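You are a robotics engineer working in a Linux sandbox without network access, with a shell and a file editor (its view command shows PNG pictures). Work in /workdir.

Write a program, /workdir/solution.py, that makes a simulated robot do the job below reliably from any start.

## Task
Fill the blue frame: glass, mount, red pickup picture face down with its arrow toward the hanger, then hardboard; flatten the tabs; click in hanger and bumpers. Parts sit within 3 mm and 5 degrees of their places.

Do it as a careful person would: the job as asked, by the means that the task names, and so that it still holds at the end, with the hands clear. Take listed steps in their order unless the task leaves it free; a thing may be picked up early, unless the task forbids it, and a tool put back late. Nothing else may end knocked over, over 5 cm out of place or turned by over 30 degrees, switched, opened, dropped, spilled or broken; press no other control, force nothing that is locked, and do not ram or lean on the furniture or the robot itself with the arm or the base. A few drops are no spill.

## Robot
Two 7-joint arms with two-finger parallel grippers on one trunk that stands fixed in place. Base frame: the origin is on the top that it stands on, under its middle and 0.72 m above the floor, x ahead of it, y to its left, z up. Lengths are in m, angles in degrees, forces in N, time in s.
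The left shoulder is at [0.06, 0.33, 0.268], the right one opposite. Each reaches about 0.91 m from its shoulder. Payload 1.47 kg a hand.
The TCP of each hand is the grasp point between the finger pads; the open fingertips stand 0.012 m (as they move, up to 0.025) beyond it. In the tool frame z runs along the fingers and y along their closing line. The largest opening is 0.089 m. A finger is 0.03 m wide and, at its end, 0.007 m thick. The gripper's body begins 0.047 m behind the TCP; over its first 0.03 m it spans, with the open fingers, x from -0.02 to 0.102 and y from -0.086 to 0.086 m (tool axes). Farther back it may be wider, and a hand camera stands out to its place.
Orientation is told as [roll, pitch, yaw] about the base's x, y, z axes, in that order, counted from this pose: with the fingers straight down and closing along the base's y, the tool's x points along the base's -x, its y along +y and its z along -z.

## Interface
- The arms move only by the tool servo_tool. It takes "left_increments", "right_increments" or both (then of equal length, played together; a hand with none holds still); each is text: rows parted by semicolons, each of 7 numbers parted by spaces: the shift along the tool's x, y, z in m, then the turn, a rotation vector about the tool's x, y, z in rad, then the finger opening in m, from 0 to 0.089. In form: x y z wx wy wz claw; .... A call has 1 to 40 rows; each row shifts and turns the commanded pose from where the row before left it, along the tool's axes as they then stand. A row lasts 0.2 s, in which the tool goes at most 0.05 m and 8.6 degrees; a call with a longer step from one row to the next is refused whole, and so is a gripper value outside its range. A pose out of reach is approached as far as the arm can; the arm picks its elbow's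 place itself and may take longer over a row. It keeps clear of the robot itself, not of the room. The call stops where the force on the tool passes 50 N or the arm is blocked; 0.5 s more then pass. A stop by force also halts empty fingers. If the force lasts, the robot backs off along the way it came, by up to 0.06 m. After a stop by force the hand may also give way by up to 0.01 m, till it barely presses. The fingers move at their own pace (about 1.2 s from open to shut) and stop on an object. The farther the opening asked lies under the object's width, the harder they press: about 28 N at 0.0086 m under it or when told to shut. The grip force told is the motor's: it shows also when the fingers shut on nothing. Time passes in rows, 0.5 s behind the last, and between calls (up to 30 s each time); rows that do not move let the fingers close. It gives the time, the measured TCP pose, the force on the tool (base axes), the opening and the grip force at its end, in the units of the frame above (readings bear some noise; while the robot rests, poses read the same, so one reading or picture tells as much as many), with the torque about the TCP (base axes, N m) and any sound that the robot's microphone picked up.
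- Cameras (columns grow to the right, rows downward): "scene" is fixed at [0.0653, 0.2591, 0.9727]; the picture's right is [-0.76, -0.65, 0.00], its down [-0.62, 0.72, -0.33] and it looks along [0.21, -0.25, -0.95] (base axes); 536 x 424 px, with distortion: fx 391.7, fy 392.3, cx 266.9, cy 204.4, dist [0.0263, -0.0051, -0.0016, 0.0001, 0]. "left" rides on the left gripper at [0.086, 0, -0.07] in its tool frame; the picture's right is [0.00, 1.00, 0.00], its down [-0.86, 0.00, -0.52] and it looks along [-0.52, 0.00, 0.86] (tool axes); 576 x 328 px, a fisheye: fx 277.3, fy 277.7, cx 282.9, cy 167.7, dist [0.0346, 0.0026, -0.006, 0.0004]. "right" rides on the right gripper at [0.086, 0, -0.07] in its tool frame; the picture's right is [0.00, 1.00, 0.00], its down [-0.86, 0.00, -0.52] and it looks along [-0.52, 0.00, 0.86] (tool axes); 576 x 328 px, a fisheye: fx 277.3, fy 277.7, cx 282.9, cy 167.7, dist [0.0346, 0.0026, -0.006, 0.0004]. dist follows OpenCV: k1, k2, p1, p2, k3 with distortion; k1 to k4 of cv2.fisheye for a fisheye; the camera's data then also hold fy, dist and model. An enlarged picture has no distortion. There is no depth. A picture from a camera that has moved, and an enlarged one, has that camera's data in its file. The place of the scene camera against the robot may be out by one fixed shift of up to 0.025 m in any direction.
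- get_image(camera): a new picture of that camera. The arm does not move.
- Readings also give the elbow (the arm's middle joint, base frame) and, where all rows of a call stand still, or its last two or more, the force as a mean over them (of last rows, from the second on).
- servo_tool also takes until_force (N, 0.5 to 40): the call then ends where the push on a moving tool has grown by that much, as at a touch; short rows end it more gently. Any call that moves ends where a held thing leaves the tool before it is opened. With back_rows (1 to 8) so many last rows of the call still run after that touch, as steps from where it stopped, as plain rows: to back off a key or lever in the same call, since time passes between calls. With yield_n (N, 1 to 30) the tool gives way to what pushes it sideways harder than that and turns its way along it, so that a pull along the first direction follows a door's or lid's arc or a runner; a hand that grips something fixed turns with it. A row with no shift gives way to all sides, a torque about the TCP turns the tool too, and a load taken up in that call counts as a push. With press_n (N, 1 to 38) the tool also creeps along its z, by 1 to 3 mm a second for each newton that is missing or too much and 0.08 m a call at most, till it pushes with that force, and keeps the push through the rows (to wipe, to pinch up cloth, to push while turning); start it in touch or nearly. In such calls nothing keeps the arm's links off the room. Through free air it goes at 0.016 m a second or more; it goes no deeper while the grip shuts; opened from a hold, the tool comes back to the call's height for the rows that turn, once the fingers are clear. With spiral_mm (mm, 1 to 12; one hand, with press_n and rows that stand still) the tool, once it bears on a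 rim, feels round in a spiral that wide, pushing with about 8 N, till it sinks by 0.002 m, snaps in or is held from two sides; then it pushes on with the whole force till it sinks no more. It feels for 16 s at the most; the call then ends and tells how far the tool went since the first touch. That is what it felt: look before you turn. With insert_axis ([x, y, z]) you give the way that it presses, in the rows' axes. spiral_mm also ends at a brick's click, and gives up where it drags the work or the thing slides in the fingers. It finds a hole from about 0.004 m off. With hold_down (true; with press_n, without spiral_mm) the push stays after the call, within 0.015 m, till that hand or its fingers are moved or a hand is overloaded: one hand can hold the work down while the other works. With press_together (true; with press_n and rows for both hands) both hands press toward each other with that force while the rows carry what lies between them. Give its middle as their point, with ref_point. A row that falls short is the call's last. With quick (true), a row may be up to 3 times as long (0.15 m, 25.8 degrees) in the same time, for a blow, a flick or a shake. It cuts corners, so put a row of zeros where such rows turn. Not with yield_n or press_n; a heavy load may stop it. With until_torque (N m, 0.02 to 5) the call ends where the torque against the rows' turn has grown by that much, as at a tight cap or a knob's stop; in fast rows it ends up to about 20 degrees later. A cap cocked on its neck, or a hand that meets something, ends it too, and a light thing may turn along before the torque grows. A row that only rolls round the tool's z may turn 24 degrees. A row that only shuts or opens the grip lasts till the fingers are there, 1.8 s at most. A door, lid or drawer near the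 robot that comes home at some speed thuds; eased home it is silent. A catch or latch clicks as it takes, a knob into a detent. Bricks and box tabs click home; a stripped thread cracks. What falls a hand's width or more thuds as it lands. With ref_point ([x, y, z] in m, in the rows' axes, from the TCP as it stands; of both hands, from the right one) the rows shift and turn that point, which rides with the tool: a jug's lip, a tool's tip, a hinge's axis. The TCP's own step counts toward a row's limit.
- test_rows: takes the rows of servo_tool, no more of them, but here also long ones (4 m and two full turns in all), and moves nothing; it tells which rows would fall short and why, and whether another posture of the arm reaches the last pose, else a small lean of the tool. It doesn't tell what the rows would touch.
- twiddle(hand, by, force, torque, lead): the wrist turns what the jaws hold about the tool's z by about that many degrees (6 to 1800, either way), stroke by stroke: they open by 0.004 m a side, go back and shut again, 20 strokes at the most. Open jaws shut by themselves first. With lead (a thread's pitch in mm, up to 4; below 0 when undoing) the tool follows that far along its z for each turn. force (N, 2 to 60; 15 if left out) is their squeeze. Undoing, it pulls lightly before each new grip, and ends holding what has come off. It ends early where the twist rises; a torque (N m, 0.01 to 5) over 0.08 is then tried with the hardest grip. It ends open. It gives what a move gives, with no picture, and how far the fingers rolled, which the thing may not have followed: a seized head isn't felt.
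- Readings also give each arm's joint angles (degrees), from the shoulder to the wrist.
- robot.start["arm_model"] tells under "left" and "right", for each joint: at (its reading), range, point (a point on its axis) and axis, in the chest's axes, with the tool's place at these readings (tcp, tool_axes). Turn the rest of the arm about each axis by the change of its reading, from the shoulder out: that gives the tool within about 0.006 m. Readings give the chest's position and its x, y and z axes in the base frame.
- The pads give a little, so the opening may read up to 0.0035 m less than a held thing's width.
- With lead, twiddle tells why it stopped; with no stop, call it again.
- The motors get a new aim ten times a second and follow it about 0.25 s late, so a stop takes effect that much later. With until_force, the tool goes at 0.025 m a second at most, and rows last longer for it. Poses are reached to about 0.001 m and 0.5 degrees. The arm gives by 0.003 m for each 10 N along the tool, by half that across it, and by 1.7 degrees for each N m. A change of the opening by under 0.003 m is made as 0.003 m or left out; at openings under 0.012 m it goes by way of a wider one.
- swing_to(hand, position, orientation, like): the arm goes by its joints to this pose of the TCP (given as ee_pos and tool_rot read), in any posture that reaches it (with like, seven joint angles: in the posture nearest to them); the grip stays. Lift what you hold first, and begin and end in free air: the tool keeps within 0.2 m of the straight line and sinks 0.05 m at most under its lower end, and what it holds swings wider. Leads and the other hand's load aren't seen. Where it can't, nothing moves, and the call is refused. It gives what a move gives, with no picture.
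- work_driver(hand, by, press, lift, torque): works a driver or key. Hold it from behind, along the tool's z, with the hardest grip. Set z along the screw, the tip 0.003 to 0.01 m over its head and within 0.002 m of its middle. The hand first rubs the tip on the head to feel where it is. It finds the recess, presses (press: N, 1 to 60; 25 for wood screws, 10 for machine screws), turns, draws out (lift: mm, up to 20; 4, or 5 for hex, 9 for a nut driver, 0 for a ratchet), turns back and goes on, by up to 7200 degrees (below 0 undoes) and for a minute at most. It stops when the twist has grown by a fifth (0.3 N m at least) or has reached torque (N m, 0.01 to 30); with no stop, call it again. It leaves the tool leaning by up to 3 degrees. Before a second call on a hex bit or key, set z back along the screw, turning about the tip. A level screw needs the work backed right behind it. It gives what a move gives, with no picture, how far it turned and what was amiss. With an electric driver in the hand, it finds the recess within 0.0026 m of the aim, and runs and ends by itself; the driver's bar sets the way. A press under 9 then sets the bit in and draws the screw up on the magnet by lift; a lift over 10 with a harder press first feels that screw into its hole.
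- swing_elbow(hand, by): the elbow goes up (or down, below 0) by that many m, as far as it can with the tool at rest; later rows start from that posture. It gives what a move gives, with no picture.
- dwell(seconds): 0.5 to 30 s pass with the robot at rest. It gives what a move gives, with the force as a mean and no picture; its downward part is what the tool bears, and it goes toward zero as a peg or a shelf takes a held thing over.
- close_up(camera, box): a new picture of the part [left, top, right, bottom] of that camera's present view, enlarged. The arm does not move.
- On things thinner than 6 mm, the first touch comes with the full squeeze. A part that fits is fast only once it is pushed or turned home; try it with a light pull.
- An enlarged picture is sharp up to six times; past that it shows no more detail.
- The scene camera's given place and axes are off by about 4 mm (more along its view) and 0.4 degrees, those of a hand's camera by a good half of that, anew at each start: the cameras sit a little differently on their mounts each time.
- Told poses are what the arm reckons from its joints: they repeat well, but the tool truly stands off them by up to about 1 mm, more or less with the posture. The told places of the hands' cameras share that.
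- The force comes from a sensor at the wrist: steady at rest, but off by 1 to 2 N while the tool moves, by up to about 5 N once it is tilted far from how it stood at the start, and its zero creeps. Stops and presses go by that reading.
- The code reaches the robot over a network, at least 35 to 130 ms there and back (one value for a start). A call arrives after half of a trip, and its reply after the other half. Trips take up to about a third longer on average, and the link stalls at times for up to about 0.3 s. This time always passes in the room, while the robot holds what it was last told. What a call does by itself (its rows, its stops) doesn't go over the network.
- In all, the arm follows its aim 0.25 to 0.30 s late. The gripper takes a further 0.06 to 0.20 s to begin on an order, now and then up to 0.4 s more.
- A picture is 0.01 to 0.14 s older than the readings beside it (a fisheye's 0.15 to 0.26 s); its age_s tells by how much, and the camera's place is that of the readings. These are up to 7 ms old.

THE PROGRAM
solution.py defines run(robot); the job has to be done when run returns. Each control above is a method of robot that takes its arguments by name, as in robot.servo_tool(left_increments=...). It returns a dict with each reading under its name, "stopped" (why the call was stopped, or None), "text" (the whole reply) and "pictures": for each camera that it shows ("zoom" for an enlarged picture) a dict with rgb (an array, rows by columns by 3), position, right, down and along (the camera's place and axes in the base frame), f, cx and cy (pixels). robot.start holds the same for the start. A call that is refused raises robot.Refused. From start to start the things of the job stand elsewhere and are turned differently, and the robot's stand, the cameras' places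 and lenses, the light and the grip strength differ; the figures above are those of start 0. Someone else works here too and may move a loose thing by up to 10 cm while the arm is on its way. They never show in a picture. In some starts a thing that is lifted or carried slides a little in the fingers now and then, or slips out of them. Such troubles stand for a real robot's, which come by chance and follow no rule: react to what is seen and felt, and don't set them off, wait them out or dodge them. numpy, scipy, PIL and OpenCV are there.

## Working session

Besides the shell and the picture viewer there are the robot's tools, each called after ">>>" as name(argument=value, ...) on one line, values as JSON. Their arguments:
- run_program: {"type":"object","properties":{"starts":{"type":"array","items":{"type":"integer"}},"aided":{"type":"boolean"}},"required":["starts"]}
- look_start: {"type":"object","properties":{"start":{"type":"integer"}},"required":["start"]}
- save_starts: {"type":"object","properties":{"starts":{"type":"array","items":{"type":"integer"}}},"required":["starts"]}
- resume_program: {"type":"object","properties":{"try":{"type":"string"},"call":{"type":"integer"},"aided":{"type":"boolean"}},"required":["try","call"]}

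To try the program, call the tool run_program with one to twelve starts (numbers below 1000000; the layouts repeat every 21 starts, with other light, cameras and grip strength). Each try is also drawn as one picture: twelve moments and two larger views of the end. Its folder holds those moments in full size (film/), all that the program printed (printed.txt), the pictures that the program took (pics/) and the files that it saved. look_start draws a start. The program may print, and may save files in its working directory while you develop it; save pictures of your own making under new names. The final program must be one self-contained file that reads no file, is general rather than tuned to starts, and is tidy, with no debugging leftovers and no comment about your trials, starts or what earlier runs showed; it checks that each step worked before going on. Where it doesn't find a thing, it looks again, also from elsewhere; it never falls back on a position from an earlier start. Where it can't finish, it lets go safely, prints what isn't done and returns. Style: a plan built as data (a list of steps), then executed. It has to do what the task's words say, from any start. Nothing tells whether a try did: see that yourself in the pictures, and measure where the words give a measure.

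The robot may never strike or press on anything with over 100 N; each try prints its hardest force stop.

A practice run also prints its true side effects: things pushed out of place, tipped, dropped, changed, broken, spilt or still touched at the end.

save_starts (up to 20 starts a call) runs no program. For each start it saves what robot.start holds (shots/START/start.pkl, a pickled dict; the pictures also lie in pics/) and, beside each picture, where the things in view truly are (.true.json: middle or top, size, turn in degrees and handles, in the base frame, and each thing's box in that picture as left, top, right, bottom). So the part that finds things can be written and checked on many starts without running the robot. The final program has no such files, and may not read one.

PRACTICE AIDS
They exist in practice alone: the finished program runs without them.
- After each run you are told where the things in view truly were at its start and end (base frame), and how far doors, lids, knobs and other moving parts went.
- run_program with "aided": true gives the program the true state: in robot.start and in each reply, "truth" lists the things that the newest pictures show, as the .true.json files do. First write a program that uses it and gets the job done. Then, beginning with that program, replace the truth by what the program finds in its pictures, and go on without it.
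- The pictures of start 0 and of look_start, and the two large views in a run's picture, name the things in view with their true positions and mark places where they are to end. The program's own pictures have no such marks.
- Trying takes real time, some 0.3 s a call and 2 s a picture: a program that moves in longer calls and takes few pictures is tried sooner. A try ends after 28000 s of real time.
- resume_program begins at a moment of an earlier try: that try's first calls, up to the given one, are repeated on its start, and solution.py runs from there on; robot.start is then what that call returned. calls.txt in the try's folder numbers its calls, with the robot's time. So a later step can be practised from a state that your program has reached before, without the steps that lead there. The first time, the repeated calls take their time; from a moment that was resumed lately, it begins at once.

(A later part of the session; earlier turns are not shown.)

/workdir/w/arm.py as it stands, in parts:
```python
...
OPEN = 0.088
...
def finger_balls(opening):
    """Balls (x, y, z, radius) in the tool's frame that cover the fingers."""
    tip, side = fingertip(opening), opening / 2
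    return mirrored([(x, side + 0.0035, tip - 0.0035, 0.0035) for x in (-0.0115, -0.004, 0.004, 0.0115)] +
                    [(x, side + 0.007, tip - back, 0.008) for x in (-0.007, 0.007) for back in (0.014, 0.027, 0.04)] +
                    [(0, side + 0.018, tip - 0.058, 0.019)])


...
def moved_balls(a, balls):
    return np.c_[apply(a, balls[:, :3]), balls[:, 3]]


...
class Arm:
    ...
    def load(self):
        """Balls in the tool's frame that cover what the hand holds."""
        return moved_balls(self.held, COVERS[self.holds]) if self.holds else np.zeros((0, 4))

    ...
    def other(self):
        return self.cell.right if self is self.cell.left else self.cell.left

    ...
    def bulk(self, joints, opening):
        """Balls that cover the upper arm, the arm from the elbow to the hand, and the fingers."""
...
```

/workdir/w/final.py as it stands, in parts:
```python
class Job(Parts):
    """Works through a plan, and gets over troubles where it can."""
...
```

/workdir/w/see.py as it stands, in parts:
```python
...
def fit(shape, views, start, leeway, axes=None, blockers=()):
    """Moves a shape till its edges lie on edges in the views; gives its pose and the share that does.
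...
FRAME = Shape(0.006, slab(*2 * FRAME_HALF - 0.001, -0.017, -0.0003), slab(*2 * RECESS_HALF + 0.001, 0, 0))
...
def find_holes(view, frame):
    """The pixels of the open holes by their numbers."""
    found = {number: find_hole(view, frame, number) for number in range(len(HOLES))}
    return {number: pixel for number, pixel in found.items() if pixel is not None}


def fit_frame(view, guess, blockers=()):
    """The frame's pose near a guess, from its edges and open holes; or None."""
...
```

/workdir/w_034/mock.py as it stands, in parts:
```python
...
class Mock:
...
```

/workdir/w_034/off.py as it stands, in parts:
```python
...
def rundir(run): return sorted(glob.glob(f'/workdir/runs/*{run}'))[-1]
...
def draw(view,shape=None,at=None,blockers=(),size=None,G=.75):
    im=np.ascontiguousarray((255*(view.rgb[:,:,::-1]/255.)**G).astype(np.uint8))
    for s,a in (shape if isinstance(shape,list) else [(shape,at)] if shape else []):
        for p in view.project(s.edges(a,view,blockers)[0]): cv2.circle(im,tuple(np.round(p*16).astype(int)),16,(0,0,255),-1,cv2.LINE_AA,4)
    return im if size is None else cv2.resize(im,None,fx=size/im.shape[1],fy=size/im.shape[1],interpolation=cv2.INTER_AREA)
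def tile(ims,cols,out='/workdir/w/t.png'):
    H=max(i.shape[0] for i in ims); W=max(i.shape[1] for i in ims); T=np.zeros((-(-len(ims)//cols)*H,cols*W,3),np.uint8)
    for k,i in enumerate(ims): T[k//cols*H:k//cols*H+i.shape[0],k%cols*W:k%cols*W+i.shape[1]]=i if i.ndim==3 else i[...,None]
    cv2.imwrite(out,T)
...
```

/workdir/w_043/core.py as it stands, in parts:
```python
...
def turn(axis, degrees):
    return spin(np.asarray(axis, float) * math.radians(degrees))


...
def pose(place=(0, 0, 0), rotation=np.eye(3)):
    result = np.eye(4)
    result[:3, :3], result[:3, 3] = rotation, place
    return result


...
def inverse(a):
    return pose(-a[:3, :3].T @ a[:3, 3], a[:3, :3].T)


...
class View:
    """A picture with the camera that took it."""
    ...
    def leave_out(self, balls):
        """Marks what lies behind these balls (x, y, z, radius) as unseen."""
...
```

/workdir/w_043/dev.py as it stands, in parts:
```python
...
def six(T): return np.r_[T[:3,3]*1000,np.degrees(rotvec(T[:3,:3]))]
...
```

View /workdir/w/t.png

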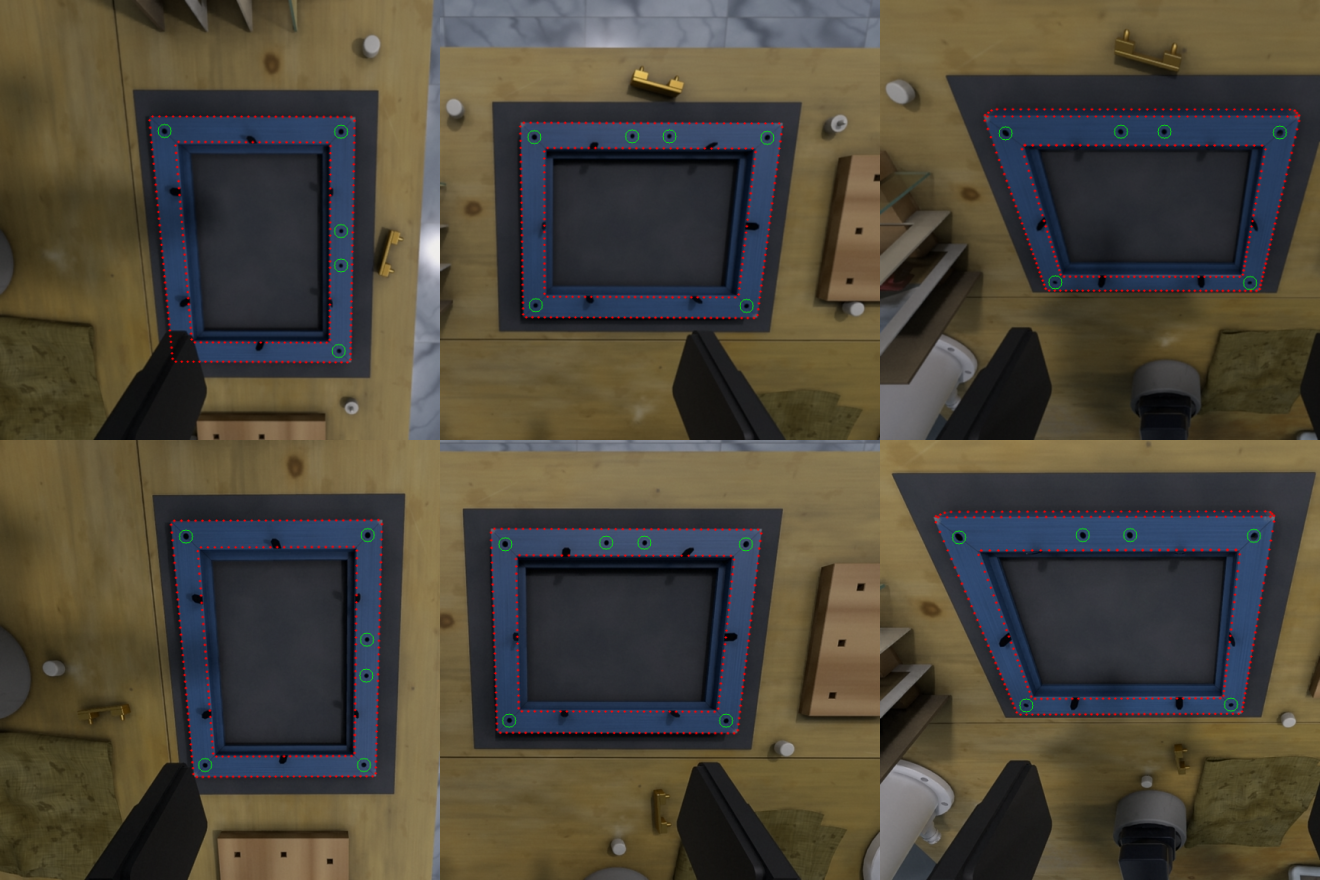

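```bash
cd /workdir && cat > w/z7.py <<'E'
exec(open('/workdir/w/mock.py').read())
ims=[]
for run in ('046_start142','046_start143'):
    st=pickle.load(open(rundir(run)+'/start.pkl','rb'))
    P=load(run,[5,7,9,11,13,15])
    _,d=pickle.load(open(rundir(run)+'/state01.pkl','rb')); frame=d['frame']; print('rough',six(frame))
    for k,p in enumerate(P):
        job=Job(Mock(st,p['read'])); a=job.right
        screens = np.vstack([job.bases, *a.other.bulk(a.other.joints, a.other.opening)[:2]])
        v=View(p['pic']).leave_out(np.vstack([moved_balls(p['tool'], finger_balls(OPEN)), screens]))
        if k==0: frame=fit_frame(v,frame); print('seen',six(frame)); at=frame; s=0
        else: at,s=fit(FRAME,[v],frame,(0.006,0.006,0.002,0,0,2))
        hs=[find_holes(v,at@w) for w in (pose(),pose(rotation=turn(Z,180)))]
        print(run,p['n'],round(s,2),six(inverse(frame)@at),[list(h) for h in hs])
        im=draw(v,FRAME,at,G=1); im[v.free==0,2]=120
        if p['n'] in (5,7,13): ims.append(cv2.resize(im,(400,400),interpolation=cv2.INTER_AREA))
tile(ims,3)
E
python w/z7.py
```

```text
rough [302.  32.  20.   0.   0.  90.]
seen [294.31  30.05  20.     0.     0.    89.62]
046_start142 5 0 [0. 0. 0. 0. 0. 0.] [[], []]
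046_start142 7 0.67 [ 1.75 -0.89  1.23  0.    0.    0.02] [[], []]
046_start142 9 0.69 [ 3.32 -0.42  3.41  0.    0.    0.14] [[], []]
046_start142 11 0.63 [-0.1  -0.65 -0.92  0.    0.    0.19] [[], []]
046_start142 13 0.62 [-5.66 -2.28  2.25  0.    0.    0.05] [[], []]
046_start142 15 0.67 [ 7.89 -1.02  2.33  0.    0.    0.  ] [[], [4]]
rough [276.   6.  20.   0.   0.  90.]
seen [274.98   6.32  20.     0.     0.    90.16]
046_start143 5 0 [0. 0. 0. 0. 0. 0.] [[], []]
046_start143 7 0.63 [ 9.27 -0.99  1.7   0.    0.   -0.01] [[], []]
046_start143 9 0.6 [ 2.86  0.71  1.36  0.    0.   -0.09] [[], []]
046_start143 11 0.74 [-0.75  2.7   4.51  0.    0.    0.05] [[], []]
046_start143 13 0.49 [ 1.59 -2.12  1.59  0.    0.    0.02] [[], []]
046_start143 15 0.66 [9.19 1.17 1.63 0.   0.   0.07] [[], []]
```

View /workdir/w/t.png

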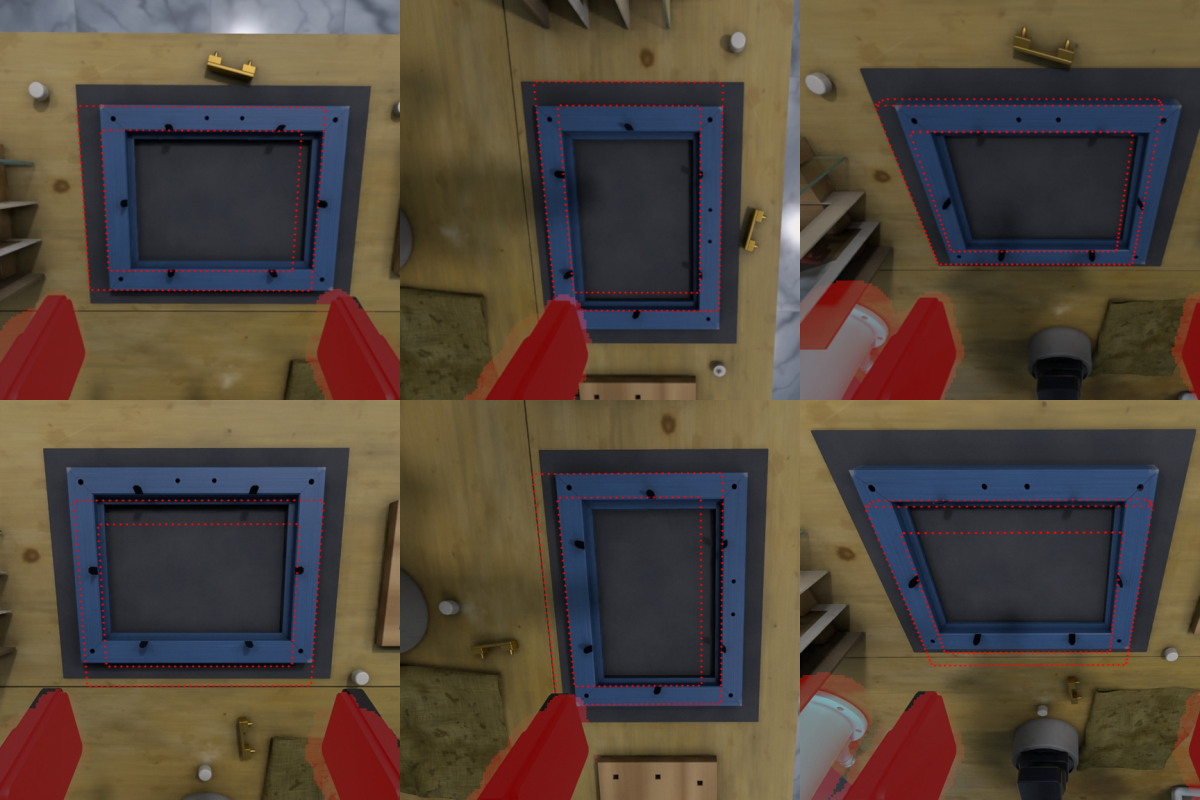

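```bash
cd /workdir && sed -n '/^STEP 5/,/^TROUBLE/p' runs/046_start138/log.txt | grep -v "^#" | cut -c1-170; sed -n '/^STEP 9/,/^RISE/p' runs/046_start138/log.txt | sed 's/ q \[.*\] / /' | cut -c1-120; ls runs/046_start138/p1[5-9]*.pkl runs/046_start138/p20*.pkl | xargs -n1 basename | tr '\n' ' '
```

```text
STEP 5 lay in the glass call 56 t 111.5
RACKED glass 0.806649412051415 [ 0.   -0.06  0.    0.    0.    0.  ]
INHAND glass 0.78 [-0.06  0.23 -0.83 -0.1   0.08 -0.  ] [ 0.26  0.13  0.    0.   -0.   -0.15]
STAND glass (1, 30, 30) True -0.6093033157109629
RISE glass -0.5
STEP 6 lay in the mount call 89 t 173.4
RACKED mount 0.8603329618227952 [ 0.   -0.18  0.    0.    0.    0.  ]
INHAND mount 0.81 [-0.3   0.26  0.12  0.    0.11 -0.09] [ 0.06 -0.18  0.   -0.    0.    0.05]
STAND mount (1, 30, 30) True 0.14621054851035598
RISE mount -0.5
STEP 7 lay in the picture call 121 t 228.8
RACKED picture 0.7131099900403397 [-0.   -0.18  0.    0.    0.    0.  ]
INHAND picture 0.7 [-1.23  0.18  2.81  0.    0.19 -0.17] [-0.01 -0.09  0.    0.   -0.    0.01]
STAND picture (1, 30, 30) True 1.5808331279670018
RISE picture -0.5
STEP 8 see that the arrow points to the hanger call 153 t 282.8
ARROW 0.9412551 0.6104769
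STEP 9 lay in the hardboard call 155 t 284.5
RACKED hardboard 0.5416485886393873 [ 0.   -2.71  0.    0.    0.    0.  ]
INHAND hardboard 0.6 [ 2.67  0.12 -4.25 -0.   -0.18 -0.12] [-0.19  0.17 -0.    0.   -0.   -0.15]
STAND hardboard (1, 30, 30) True 0.9430205641010325
RISE hardboard 5.6
RISE hardboard 3.6
RISE hardboard 3.4
RISE hardboard 3.4
RISE hardboard 3.2
TROUBLE the hardboard does not lie flat in the recess call 204 ['lay_sheet', 'with_either_arm', '<lambda>', 'bed_sheet', 'require']
STEP 9 lay in the hardboard call 155 t 284.5
#156 286 se l [255.1  82.8 224.4] [  0  20 180] F [-0.5  0.5 -0.4] w 22.0   
#157 291 sw l [218.  284.6 188.2] [ 0  0 90] F [-0.2  0.1  0.2] w 22.0   
#159 pic left [121, 8, 441, 328] lay in the hardboard
RACKED hardboard 0.5416485886393873 [ 0.   -2.71  0.    0.    0.    0.  ]
#160 295 se l [218.4 284.7 138.9] [ 0  0 90] F [-0.5  0.2  0.1] w 22.0 {'until_force': 4}  
#161 296 se l [218.4 284.7 138.9] [ 0  0 90] F [-0.4  0.1  0.1] w 2.8   
#162 298 se l [217.7 284.9 189.3] [ 0  0 90] F [-0.1  0.2 -0.5] w 2.8   
#163 300 se l [217.8  94.1 189.3] [ 0  0 90] F [-0.2  0.3 -0.5] w 2.8   
#164 302 sw l [296.2  72.1 177. ] [30  0  0] F [-0.1 -0.1 -0.2] w 2.8   
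#166 305 sw r [405.7   5.3 234.4] [  0 -35 130] F [0.5 0.1 0.6] w 88.8   
#167 pic right [156, 4, 407, 255] lay in the hardboard
INHAND hardboard 0.6 [ 2.67  0.12 -4.25 -0.   -0.18 -0.12] [-0.19  0.17 -0.    0.   -0.   -0.15]
#168 306 se l [298.1  70.3 180.7] [30  0  0] F [-0.2  0.  -0.4] w 2.8   
#169 307 se l [298.2  74.5 151.5] [30  0  0] F [-0.1  0.1 -0.5] w 2.8   
#170 310 se l [298.3  73.9 136.6] [30  0  0] F [-0.4 -0.3  0.6] w 2.8 {'until_force': 2} TOUCH 
STAND hardboard (1, 30, 30) True 0.9430205641010325
#171 311 se l [298.   77.7 136.6] [30  0  0] F [-0.3 -0.4  0.5] w 2.8   
#172 313 se l [298.   77.7 136.5] [30  0  0] F [-0.4 -0.1  0. ] w 28.0   
#173 316 se l [298.9  22.2  55.6] [30  0  0] F [-0.1 -0.3  0. ] w 28.0   
#174 318 se l [299.1  10.3  55.5] [30  0  0] F [-0.2 -0.1  0.1] w 28.0   
#175 319 se l [298.8  10.7 105.8] [30  0  0] F [-0.1  0.1 -0.2] w 28.0   
#176 320 se r [405.3   4.4 274.9] [  0 -35 130] F [ 0.6 -0.1  0.4] w 88.8   
#177 324 sw r [ 430.7 -379.4  329.8] [  0   0 180] F [ 0.1 -0.4 -0.1] w 88.8   
#178 325 se l [299.1  10.3 105.7] [30  0  0] F [-0.2  0.1  0.1] w 0.0   
#179 329 sw l [296.    3.4  74.6] [   0    0 -180] F [-0.3  0.1  0.1] w 0.0   
#181 330 se l [295.6   3.4  58.7] [   0    0 -180] F [-0.4  0.3  0.1] w 0.0   
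#182 333 se l [295.7   3.5  44.5] [   0    0 -180] F [-0.1  0.2  0.6] w 0.0 {'until_force': 2.5} TOUCH 
#183 334 se l [296.2   3.8  75.1] [   0    0 -180] F [-0.2  0.   0.2] w 0.0   
#184 335 se l [296.3  32.5  58.7] [   0    0 -180] F [0.  0.  0.1] w 0.0   
#185 337 se l [296.5  31.7  48.4] [   0    0 -180] F [-0.2  0.   1.3] w 0.0 {'until_force': 2.5} TOUCH 
RISE hardboard 5.6
p155.pkl p159.pkl p167.pkl p206.pkl 
```

```bash
cd /workdir && sed -n '/^STEP 10/,/^TROUBLE/p' runs/046_start126/log.txt | sed 's/ q \[.*\] / /; s/insert_axis.*//' | cut -c1-130; grep "^CAL" runs/046_start126/log.txt | cut -c1-200
```

```text
STEP 10 flatten the tabs call 201 t 349.6
#202 353 sw l [429.9 378.5 330.5] [   0    0 -180] F [-0.4 -0.5 -0.1] w 0.0   
#203 356 sw r [259.   75.2 224.2] [  0  20 180] F [ 0.1 -0.6  0.2] w 88.8   
#204 pic right [138, 0, 426, 287] flatten the tabs
TABS [0.01, 0.01, 0.05, 0.01, 0.01, 0.18]
#205 358 se r [259.5  74.9 224.2] [  0  20 180] F [ 0.3 -0.5  0.1] w 0.0   
#206 364 sw r [301.   36.3  93.1] [20  0  0] F [0.4 0.1 0. ] w 0.0   
#208 365 se r [300.7  36.3  54.8] [20  0  0] F [ 0.4 -0.2  0.1] w 0.0   
#209 368 se r [301.9  36.8  41.7] [20  0  0] F [ 0.9 -0.1  0.6] w 0.0 {'until_force': 3.0} TOUCH 
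#210 370 se r [302.2  37.   40.1] [21  0  0] F [-6.4 -9.5 30.8] w 0.0 {'press_n': 32, '
#211 371 se r [302.1  37.   40. ] [21  0  0] F [-2.6 -2.3 31.2] w 0.0 {'press_n': 32, '
#212 373 se r [302.1  37.   40. ] [21 -1  0] F [ 0.3 -1.  31.3] w 0.0 {'press_n': 32, '
#213 377 sw l [186.   75.1 180.2] [  0 -15 -92] F [-0.4 -0.2  0.1] w 0.0   
#215 379 se l [186.3  75.3  80.8] [  0 -15 -92] F [-0.8 -0.1  0.2] w 0.0   
#217 380 se l [186.1  75.1  56.8] [  0 -15 -92] F [-0.5 -0.7  0.4] w 0.0   
#218 382 se l [207.6  75.4  55.6] [  0 -15 -92] F [-5.3 -0.6 -0.4] w 0.0   
#219 383 se l [219.6  74.8  52.6] [  0 -15 -92] F [-0.5 -0.4  0. ] w 0.0   
#220 384 se l [219.6  75.1  57. ] [  0 -15 -92] F [-0.5 -0.4 -0.1] w 0.0   
#221 385 se l [219.3  74.3  52.2] [  0 -15 -92] F [-0.5 -0.2  0.1] w 0.0 {'until_force': 3.0} TOUCH 
#222 387 se l [220.7  74.   46.1] [  0 -15 -92] F [0.9 1.8 6.1] w 0.0   
#223 389 se l [220.7  74.   45.8] [  0 -14 -91] F [-2.2  3.   5.4] w 0.0  stopped in row 4 (left hand): the force on the tool pass
TROUBLE the left hand pushed too hard call 223 ['flatten_tabs', 'fold_tab', 'bear_down']
CAL right [300.18  74.88  19.93   0.07  -0.    -1.44] [-0.19  1.85  1.83  0.06  0.11  0.18] True [6, 5, 6, 6, 6]
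CAL left [300.18  75.01  20.1   -0.04  -0.06  -1.66] [-0.51 -2.47  3.06 -0.13  0.01  0.27] False [6, 5, 6, 6, 6]
CAL left [300.1   75.04  19.99   0.07  -0.04  -1.52] [-0.11 -2.62  3.17 -0.15 -0.08  0.19] True [6, 5, 6, 6, 6]
```

```bash
cd /workdir && ls w/*.py && wc -l w/core.py w/see.py w/arm.py w/job.py w/parts.py w/final.py w/dev.py w/main_dev.py w/main_final.py && cat w/build.py && cat w/core.py
```

```text
w/a1.py
w/a10.py
w/a11.py
w/a12.py
w/a13.py
w/a14.py
w/a2.py
w/a3.py
w/a4.py
w/a5.py
w/a6.py
w/a7.py
w/a8.py
w/a9.py
w/ana1.py
w/ana2.py
w/ana3.py
w/ana4.py
w/arm.py
w/arm0.py
w/base.py
w/build.py
w/c1.py
w/c2.py
w/core.py
w/dev.py
w/e1.py
w/e10.py
w/e11.py
w/e12.py
w/e13.py
w/e14.py
w/e15.py
w/e16.py
w/e2.py
w/e3.py
w/e4.py
w/e5.py
w/e6.py
w/e7.py
w/e8.py
w/e9.py
w/ed.py
w/final.py
w/job.py
w/kin.py
w/m1.py
w/m10.py
w/m11.py
w/m12.py
w/m2.py
w/m3.py
w/m4.py
w/m5.py
w/m6.py
w/m7.py
w/m8.py
w/m9.py
w/main_dev.py
w/main_final.py
w/mock.py
w/mont.py
w/mont2.py
w/off.py
w/p1.py
w/p2.py
w/p3.py
w/p4.py
w/p5.py
w/parts.py
w/pk.py
w/see.py
w/sm.py
w/t1.py
w/tile.py
w/v1.py
w/x1.py
w/x2.py
w/x3.py
w/x4.py
w/x5.py
w/y1.py
w/y2.py
w/y3.py
w/y4.py
w/y5.py
w/y6.py
w/y7.py
w/z1.py
w/z2.py
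w/z3.py
w/z4.py
w/z5.py
w/z6.py
w/z7.py
  248 w/core.py
  351 w/see.py
  384 w/arm.py
  361 w/job.py
  327 w/parts.py
   75 w/final.py
   47 w/dev.py
   22 w/main_dev.py
   11 w/main_final.py
 1826 total
# build.py [RUN STEP] : development build, optionally resuming at a step of a run
import sys,base64,glob,re,os
src=''.join(open(f'/workdir/w/{f}.py').read() for f in ('core','see','arm','job','parts','final','dev'))
res=None
if len(sys.argv)>2:
    d=sorted(glob.glob(f'/workdir/runs/*{sys.argv[1]}'))[-1]; k=int(sys.argv[2])
    import pickle; st=pickle.load(open(f'{d}/state{k:02d}.pkl','rb')); old=int(os.path.basename(d)[:3])<=34
    res=base64.b64encode(pickle.dumps((st[0]+(old and k>7),st[1]))).decode()
    L=open(d+'/log.txt').read().split('\n'); l=[l for l in L if l.startswith(f'STEP {k} ')][0]
    n=int(re.search(r'call (\d+)',l).group(1))
    end=[l for l in L if l.startswith('END calls')]
    total=len(open(d+'/calls.txt').read().strip().split('\n'))
    off=total-int(end[0].split()[2]) if end else int(os.environ.get('OFF',0))
    print(os.path.basename(d),l.strip(),'=> resume call',n+off)
src+=f'\nRESUME={res!r}\n'+open(os.environ.get('MAIN','/workdir/w/main_dev.py')).read()
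open('/workdir/solution.py','w').write(src); compile(src,'s','exec')
import collections
import contextlib
import itertools
import math
import time

import cv2
import numpy as np
from scipy.ndimage import gaussian_filter1d, maximum_filter1d
from scipy.optimize import least_squares
from scipy.spatial.distance import cdist
from scipy.spatial.transform import Rotation

# --------------------------------------------------------------------------- poses
X, Y, Z = np.eye(3)
TOOL_DOWN = np.diag([-1.0, 1.0, -1.0])


class Trouble(Exception):
    """A step did not work."""


class NoWay(Trouble):
    """An arm cannot get to a place."""


def unit(v):
    return np.asarray(v, float) / np.linalg.norm(v)


def wrap(degrees):
    return (degrees + 180.0) % 360.0 - 180.0


def azimuth(v):
    return math.degrees(math.atan2(v[1], v[0]))


def heading(degrees):
    return np.array([math.cos(math.radians(degrees)), math.sin(math.radians(degrees)), 0.0])


def spin(vector):
    """The rotation matrix of a rotation vector."""
    return cv2.Rodrigues(np.asarray(vector, float))[0]


def turn(axis, degrees):
    return spin(np.asarray(axis, float) * math.radians(degrees))


def rotvec(rotation):
    return Rotation.from_matrix(rotation).as_rotvec()


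def pose(place=(0, 0, 0), rotation=np.eye(3)):
    result = np.eye(4)
    result[:3, :3], result[:3, 3] = rotation, place
    return result


def nudge(six):
    return pose(six[:3], spin(six[3:6]))


def inverse(a):
    return pose(-a[:3, :3].T @ a[:3, 3], a[:3, :3].T)


def apply(a, points):
    return np.asarray(points, float) @ a[:3, :3].T + a[:3, 3]


def shifted(a, by):
    return pose(a[:3, 3] + by, a[:3, :3])


def at_height(a, z):
    return pose([a[0, 3], a[1, 3], z], a[:3, :3])


def turned(a, axis, degrees, about):
    rotation = turn(axis, degrees)
    return pose(about + rotation @ (a[:3, 3] - about), rotation @ a[:3, :3])


def basis(y, z):
    """The rotation with these y and z axes."""
    return np.array([np.cross(y, z), y, z]).T


def placed(rotation, local, place):
    """The pose with this rotation that puts its own point `local` at `place`."""
    return pose(np.asarray(place, float) - rotation @ np.asarray(local, float), rotation)


def downward(yaw, pitch=0.0, roll=0.0):
    """Fingers down, the camera looking toward `yaw`; a positive pitch steepens its view."""
    return turn(Z, yaw) @ turn(Y, pitch) @ turn(X, roll) @ TOOL_DOWN


def gap(a, b):
    """Distance and angle (degrees) between two poses."""
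    return np.linalg.norm(a[:3, 3] - b[:3, 3]), math.degrees(np.linalg.norm(rotvec(a[:3, :3].T @ b[:3, :3])))


def between(a, b, step, degrees):
    """Even steps from pose a (left out) to pose b."""
    distance, angle = gap(a, b)
    count = max(1, math.ceil(distance / step - 1e-6), math.ceil(angle / degrees - 1e-6))
    whole = rotvec(a[:3, :3].T @ b[:3, :3])
    return [pose(a[:3, 3] + (b[:3, 3] - a[:3, 3]) * s, a[:3, :3] @ spin(whole * s))
            for s in np.arange(1, count + 1) / count]


# --------------------------------------------------------------------------- pictures
CAMERA_MOUNT = pose([0.086, 0.0, -0.07], turn(Y, -31.2) @ turn(Z, 90))


class View:
    """A picture with the camera that took it."""

    def __init__(self, picture, correction=np.eye(4)):
        self.rgb = np.asarray(picture["rgb"])
        axes = np.array([picture["right"], picture["down"], picture["along"]], float).T
        self.told = pose(picture["position"], Rotation.from_matrix(axes).as_matrix())
        self.camera = self.told @ correction
        self.lens = np.array([[picture["f"], 0, picture["cx"]],
                              [0, picture.get("fy", picture["f"]), picture["cy"]], [0, 0, 1.0]])
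        self.model = picture.get("model")
        self.dist = np.array(picture["dist"], float) if self.model else None
        self.free = np.ones(self.rgb.shape[:2], np.uint8)

    @property
    def eye(self):
        return self.camera[:3, 3]

    def project(self, points, camera=None):
        points = np.asarray(points, float)
        local = apply(inverse(self.camera if camera is None else camera), points.reshape(-1, 3))
        flat = local[:, :2] / np.maximum(local[:, 2:], 1e-4)
        radius = np.maximum(np.linalg.norm(flat, axis=1, keepdims=True), 1e-9)
        if self.model == "fisheye":
            angle = np.arctan(radius)
            flat = flat / radius * angle * np.polyval([*self.dist[::-1], 1], angle ** 2)
        elif self.model:
            flat = flat * np.polyval([self.dist[1], self.dist[0], 1], np.minimum(radius, 1.5) ** 2)
        return (flat * np.diag(self.lens)[:2] + self.lens[:2, 2]).reshape(points.shape[:-1] + (2,))

    def ray(self, pixels):
        pixels = np.asarray(pixels, float)
        flat = pixels.reshape(-1, 1, 2)
        if self.model == "fisheye":
            flat = cv2.fisheye.undistortPoints(flat, self.lens, self.dist)
        else:
            flat = cv2.undistortPoints(flat, self.lens, self.dist)
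        rays = np.c_[flat.reshape(-1, 2), np.ones(len(flat))] @ self.camera[:3, :3].T
        return (rays / np.linalg.norm(rays, axis=1, keepdims=True)).reshape(pixels.shape[:-1] + (3,))

    def on_plane(self, pixels, point, normal=Z):
        rays = self.ray(pixels)
        return self.eye + rays * (((point - self.eye) @ normal) / (rays @ normal))[..., None]

    def leave_out(self, balls):
        """Marks what lies behind these balls (x, y, z, radius) as unseen."""
        height, width = self.free.shape
        rays = self.ray(np.dstack(np.meshgrid(np.arange(2, width, 4), np.arange(2, height, 4))))
        middles = balls[:, :3] - self.eye
        grazing = np.sqrt(np.maximum(np.sum(middles ** 2, 1) - (balls[:, 3] + 0.003) ** 2, 0))
        self.free = cv2.resize(np.all(rays @ middles.T < grazing, axis=2).astype(np.uint8), (width, height))
        return self

    def inside(self, pixels, margin=2):
        bounded = np.clip(pixels, margin, np.array(self.free.shape[::-1]) - 1 - margin)
        return np.all(bounded == pixels, axis=-1) & (self.free[bounded[..., 1].astype(int), bounded[..., 0].astype(int)] > 0)

    def sample(self, pixels):
        """Colours at a two-dimensional array of pixels."""
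        pixels = np.asarray(pixels, np.float32)
        return cv2.remap(self.rgb.astype(np.float32), pixels[..., 0], pixels[..., 1], cv2.INTER_LINEAR,
                         borderMode=cv2.BORDER_REPLICATE)

    def scale(self, point):
        """Pixels to the metre at a point."""
        return self.lens[0, 0] / apply(inverse(self.camera), point)[2]


# --------------------------------------------------------------------------- kinematics
class Chain:
    """One arm's kinematics, from the robot's own model."""

    def __init__(self, model, chest):
        self.zero = np.array(model["at"], float)
        self.limits = np.array(model["range"], float)
        self.points = apply(chest, model["point"])
        self.axes = np.array([unit(a) for a in model["axis"]]) @ chest[:3, :3].T
        self.tool = chest @ pose(model["tcp"], Rotation.from_matrix(np.array(model["tool_axes"]).T).as_matrix())

    def forward(self, joints):
        """The tool's pose, and a point on each joint's axis with that axis."""
        rotation, shift, points, axes = np.eye(3), np.zeros(3), [], []
        for point, axis, angle in zip(self.points, self.axes, np.radians(joints - self.zero)):
            points.append(rotation @ point + shift)
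            axes.append(rotation @ axis)
            rotation = rotation @ spin(axis * angle)
            shift = points[-1] - rotation @ point
        return pose(shift, rotation) @ self.tool, np.array(points), np.array(axes)

    def solve(self, joints, target, rounds, free=np.ones(7)):
        """The least change of the free joints that reaches the target, or None."""
        joints = np.array(joints, float)
        for _ in range(rounds):
            tool, points, axes = self.forward(joints)
            error = np.r_[target[:3, 3] - tool[:3, 3], 0.3 * rotvec(target[:3, :3] @ tool[:3, :3].T)]
            if np.linalg.norm(error) < 5e-4:
                return joints
            jacobian = np.vstack([np.cross(axes, tool[:3, 3] - points).T, 0.3 * axes.T]) * free
            change = jacobian.T @ np.linalg.solve(jacobian @ jacobian.T + 1e-5 * np.eye(6), error)
            joints += np.degrees(change) * min(1.0, 0.6 / np.abs(change).max())
        return None

    def room(self, joints):
        """Degrees left to the nearest joint limit."""
        return min((joints - self.limits[:, 0]).min(), (self.limits[:, 1] - joints).min())

    def follow(self, joints, path):
        """The postures that the servo takes along a path of poses, or None where it would fall short."""
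        postures, here = [], self.forward(joints)[0]
        for target in path:
            for here in between(here, target, 0.025, 10.0):
                before, joints = joints, self.solve(joints, here, 6)
                if joints is None or self.room(joints) < 3 or np.abs(joints - before).max() > 35:
                    return None
                postures.append(joints)
        return postures

    def postures(self, target):
        """Elbow-up postures that reach a pose."""
        found = []
        wrist = apply(target, [0, 0, -0.25]) - self.points[0]
        for swivel in (0, 20, -20):
            seed = np.array([azimuth(wrist) * self.axes[0][2] - 0.8 * swivel, -10, swivel, 125, 0, 70, 0.0])
            tool = self.forward(seed)[0]
            seed[6] = np.degrees(rotvec(target[:3, :3] @ tool[:3, :3].T) @ self.forward(seed)[2][6])
            joints = self.solve(seed, target, 30, np.array([1, 1, 0, 1, 1, 1, 1.0]))
            if joints is not None and self.room(wrap(joints)) > 4:
                found.append(wrap(joints))
        return found
```

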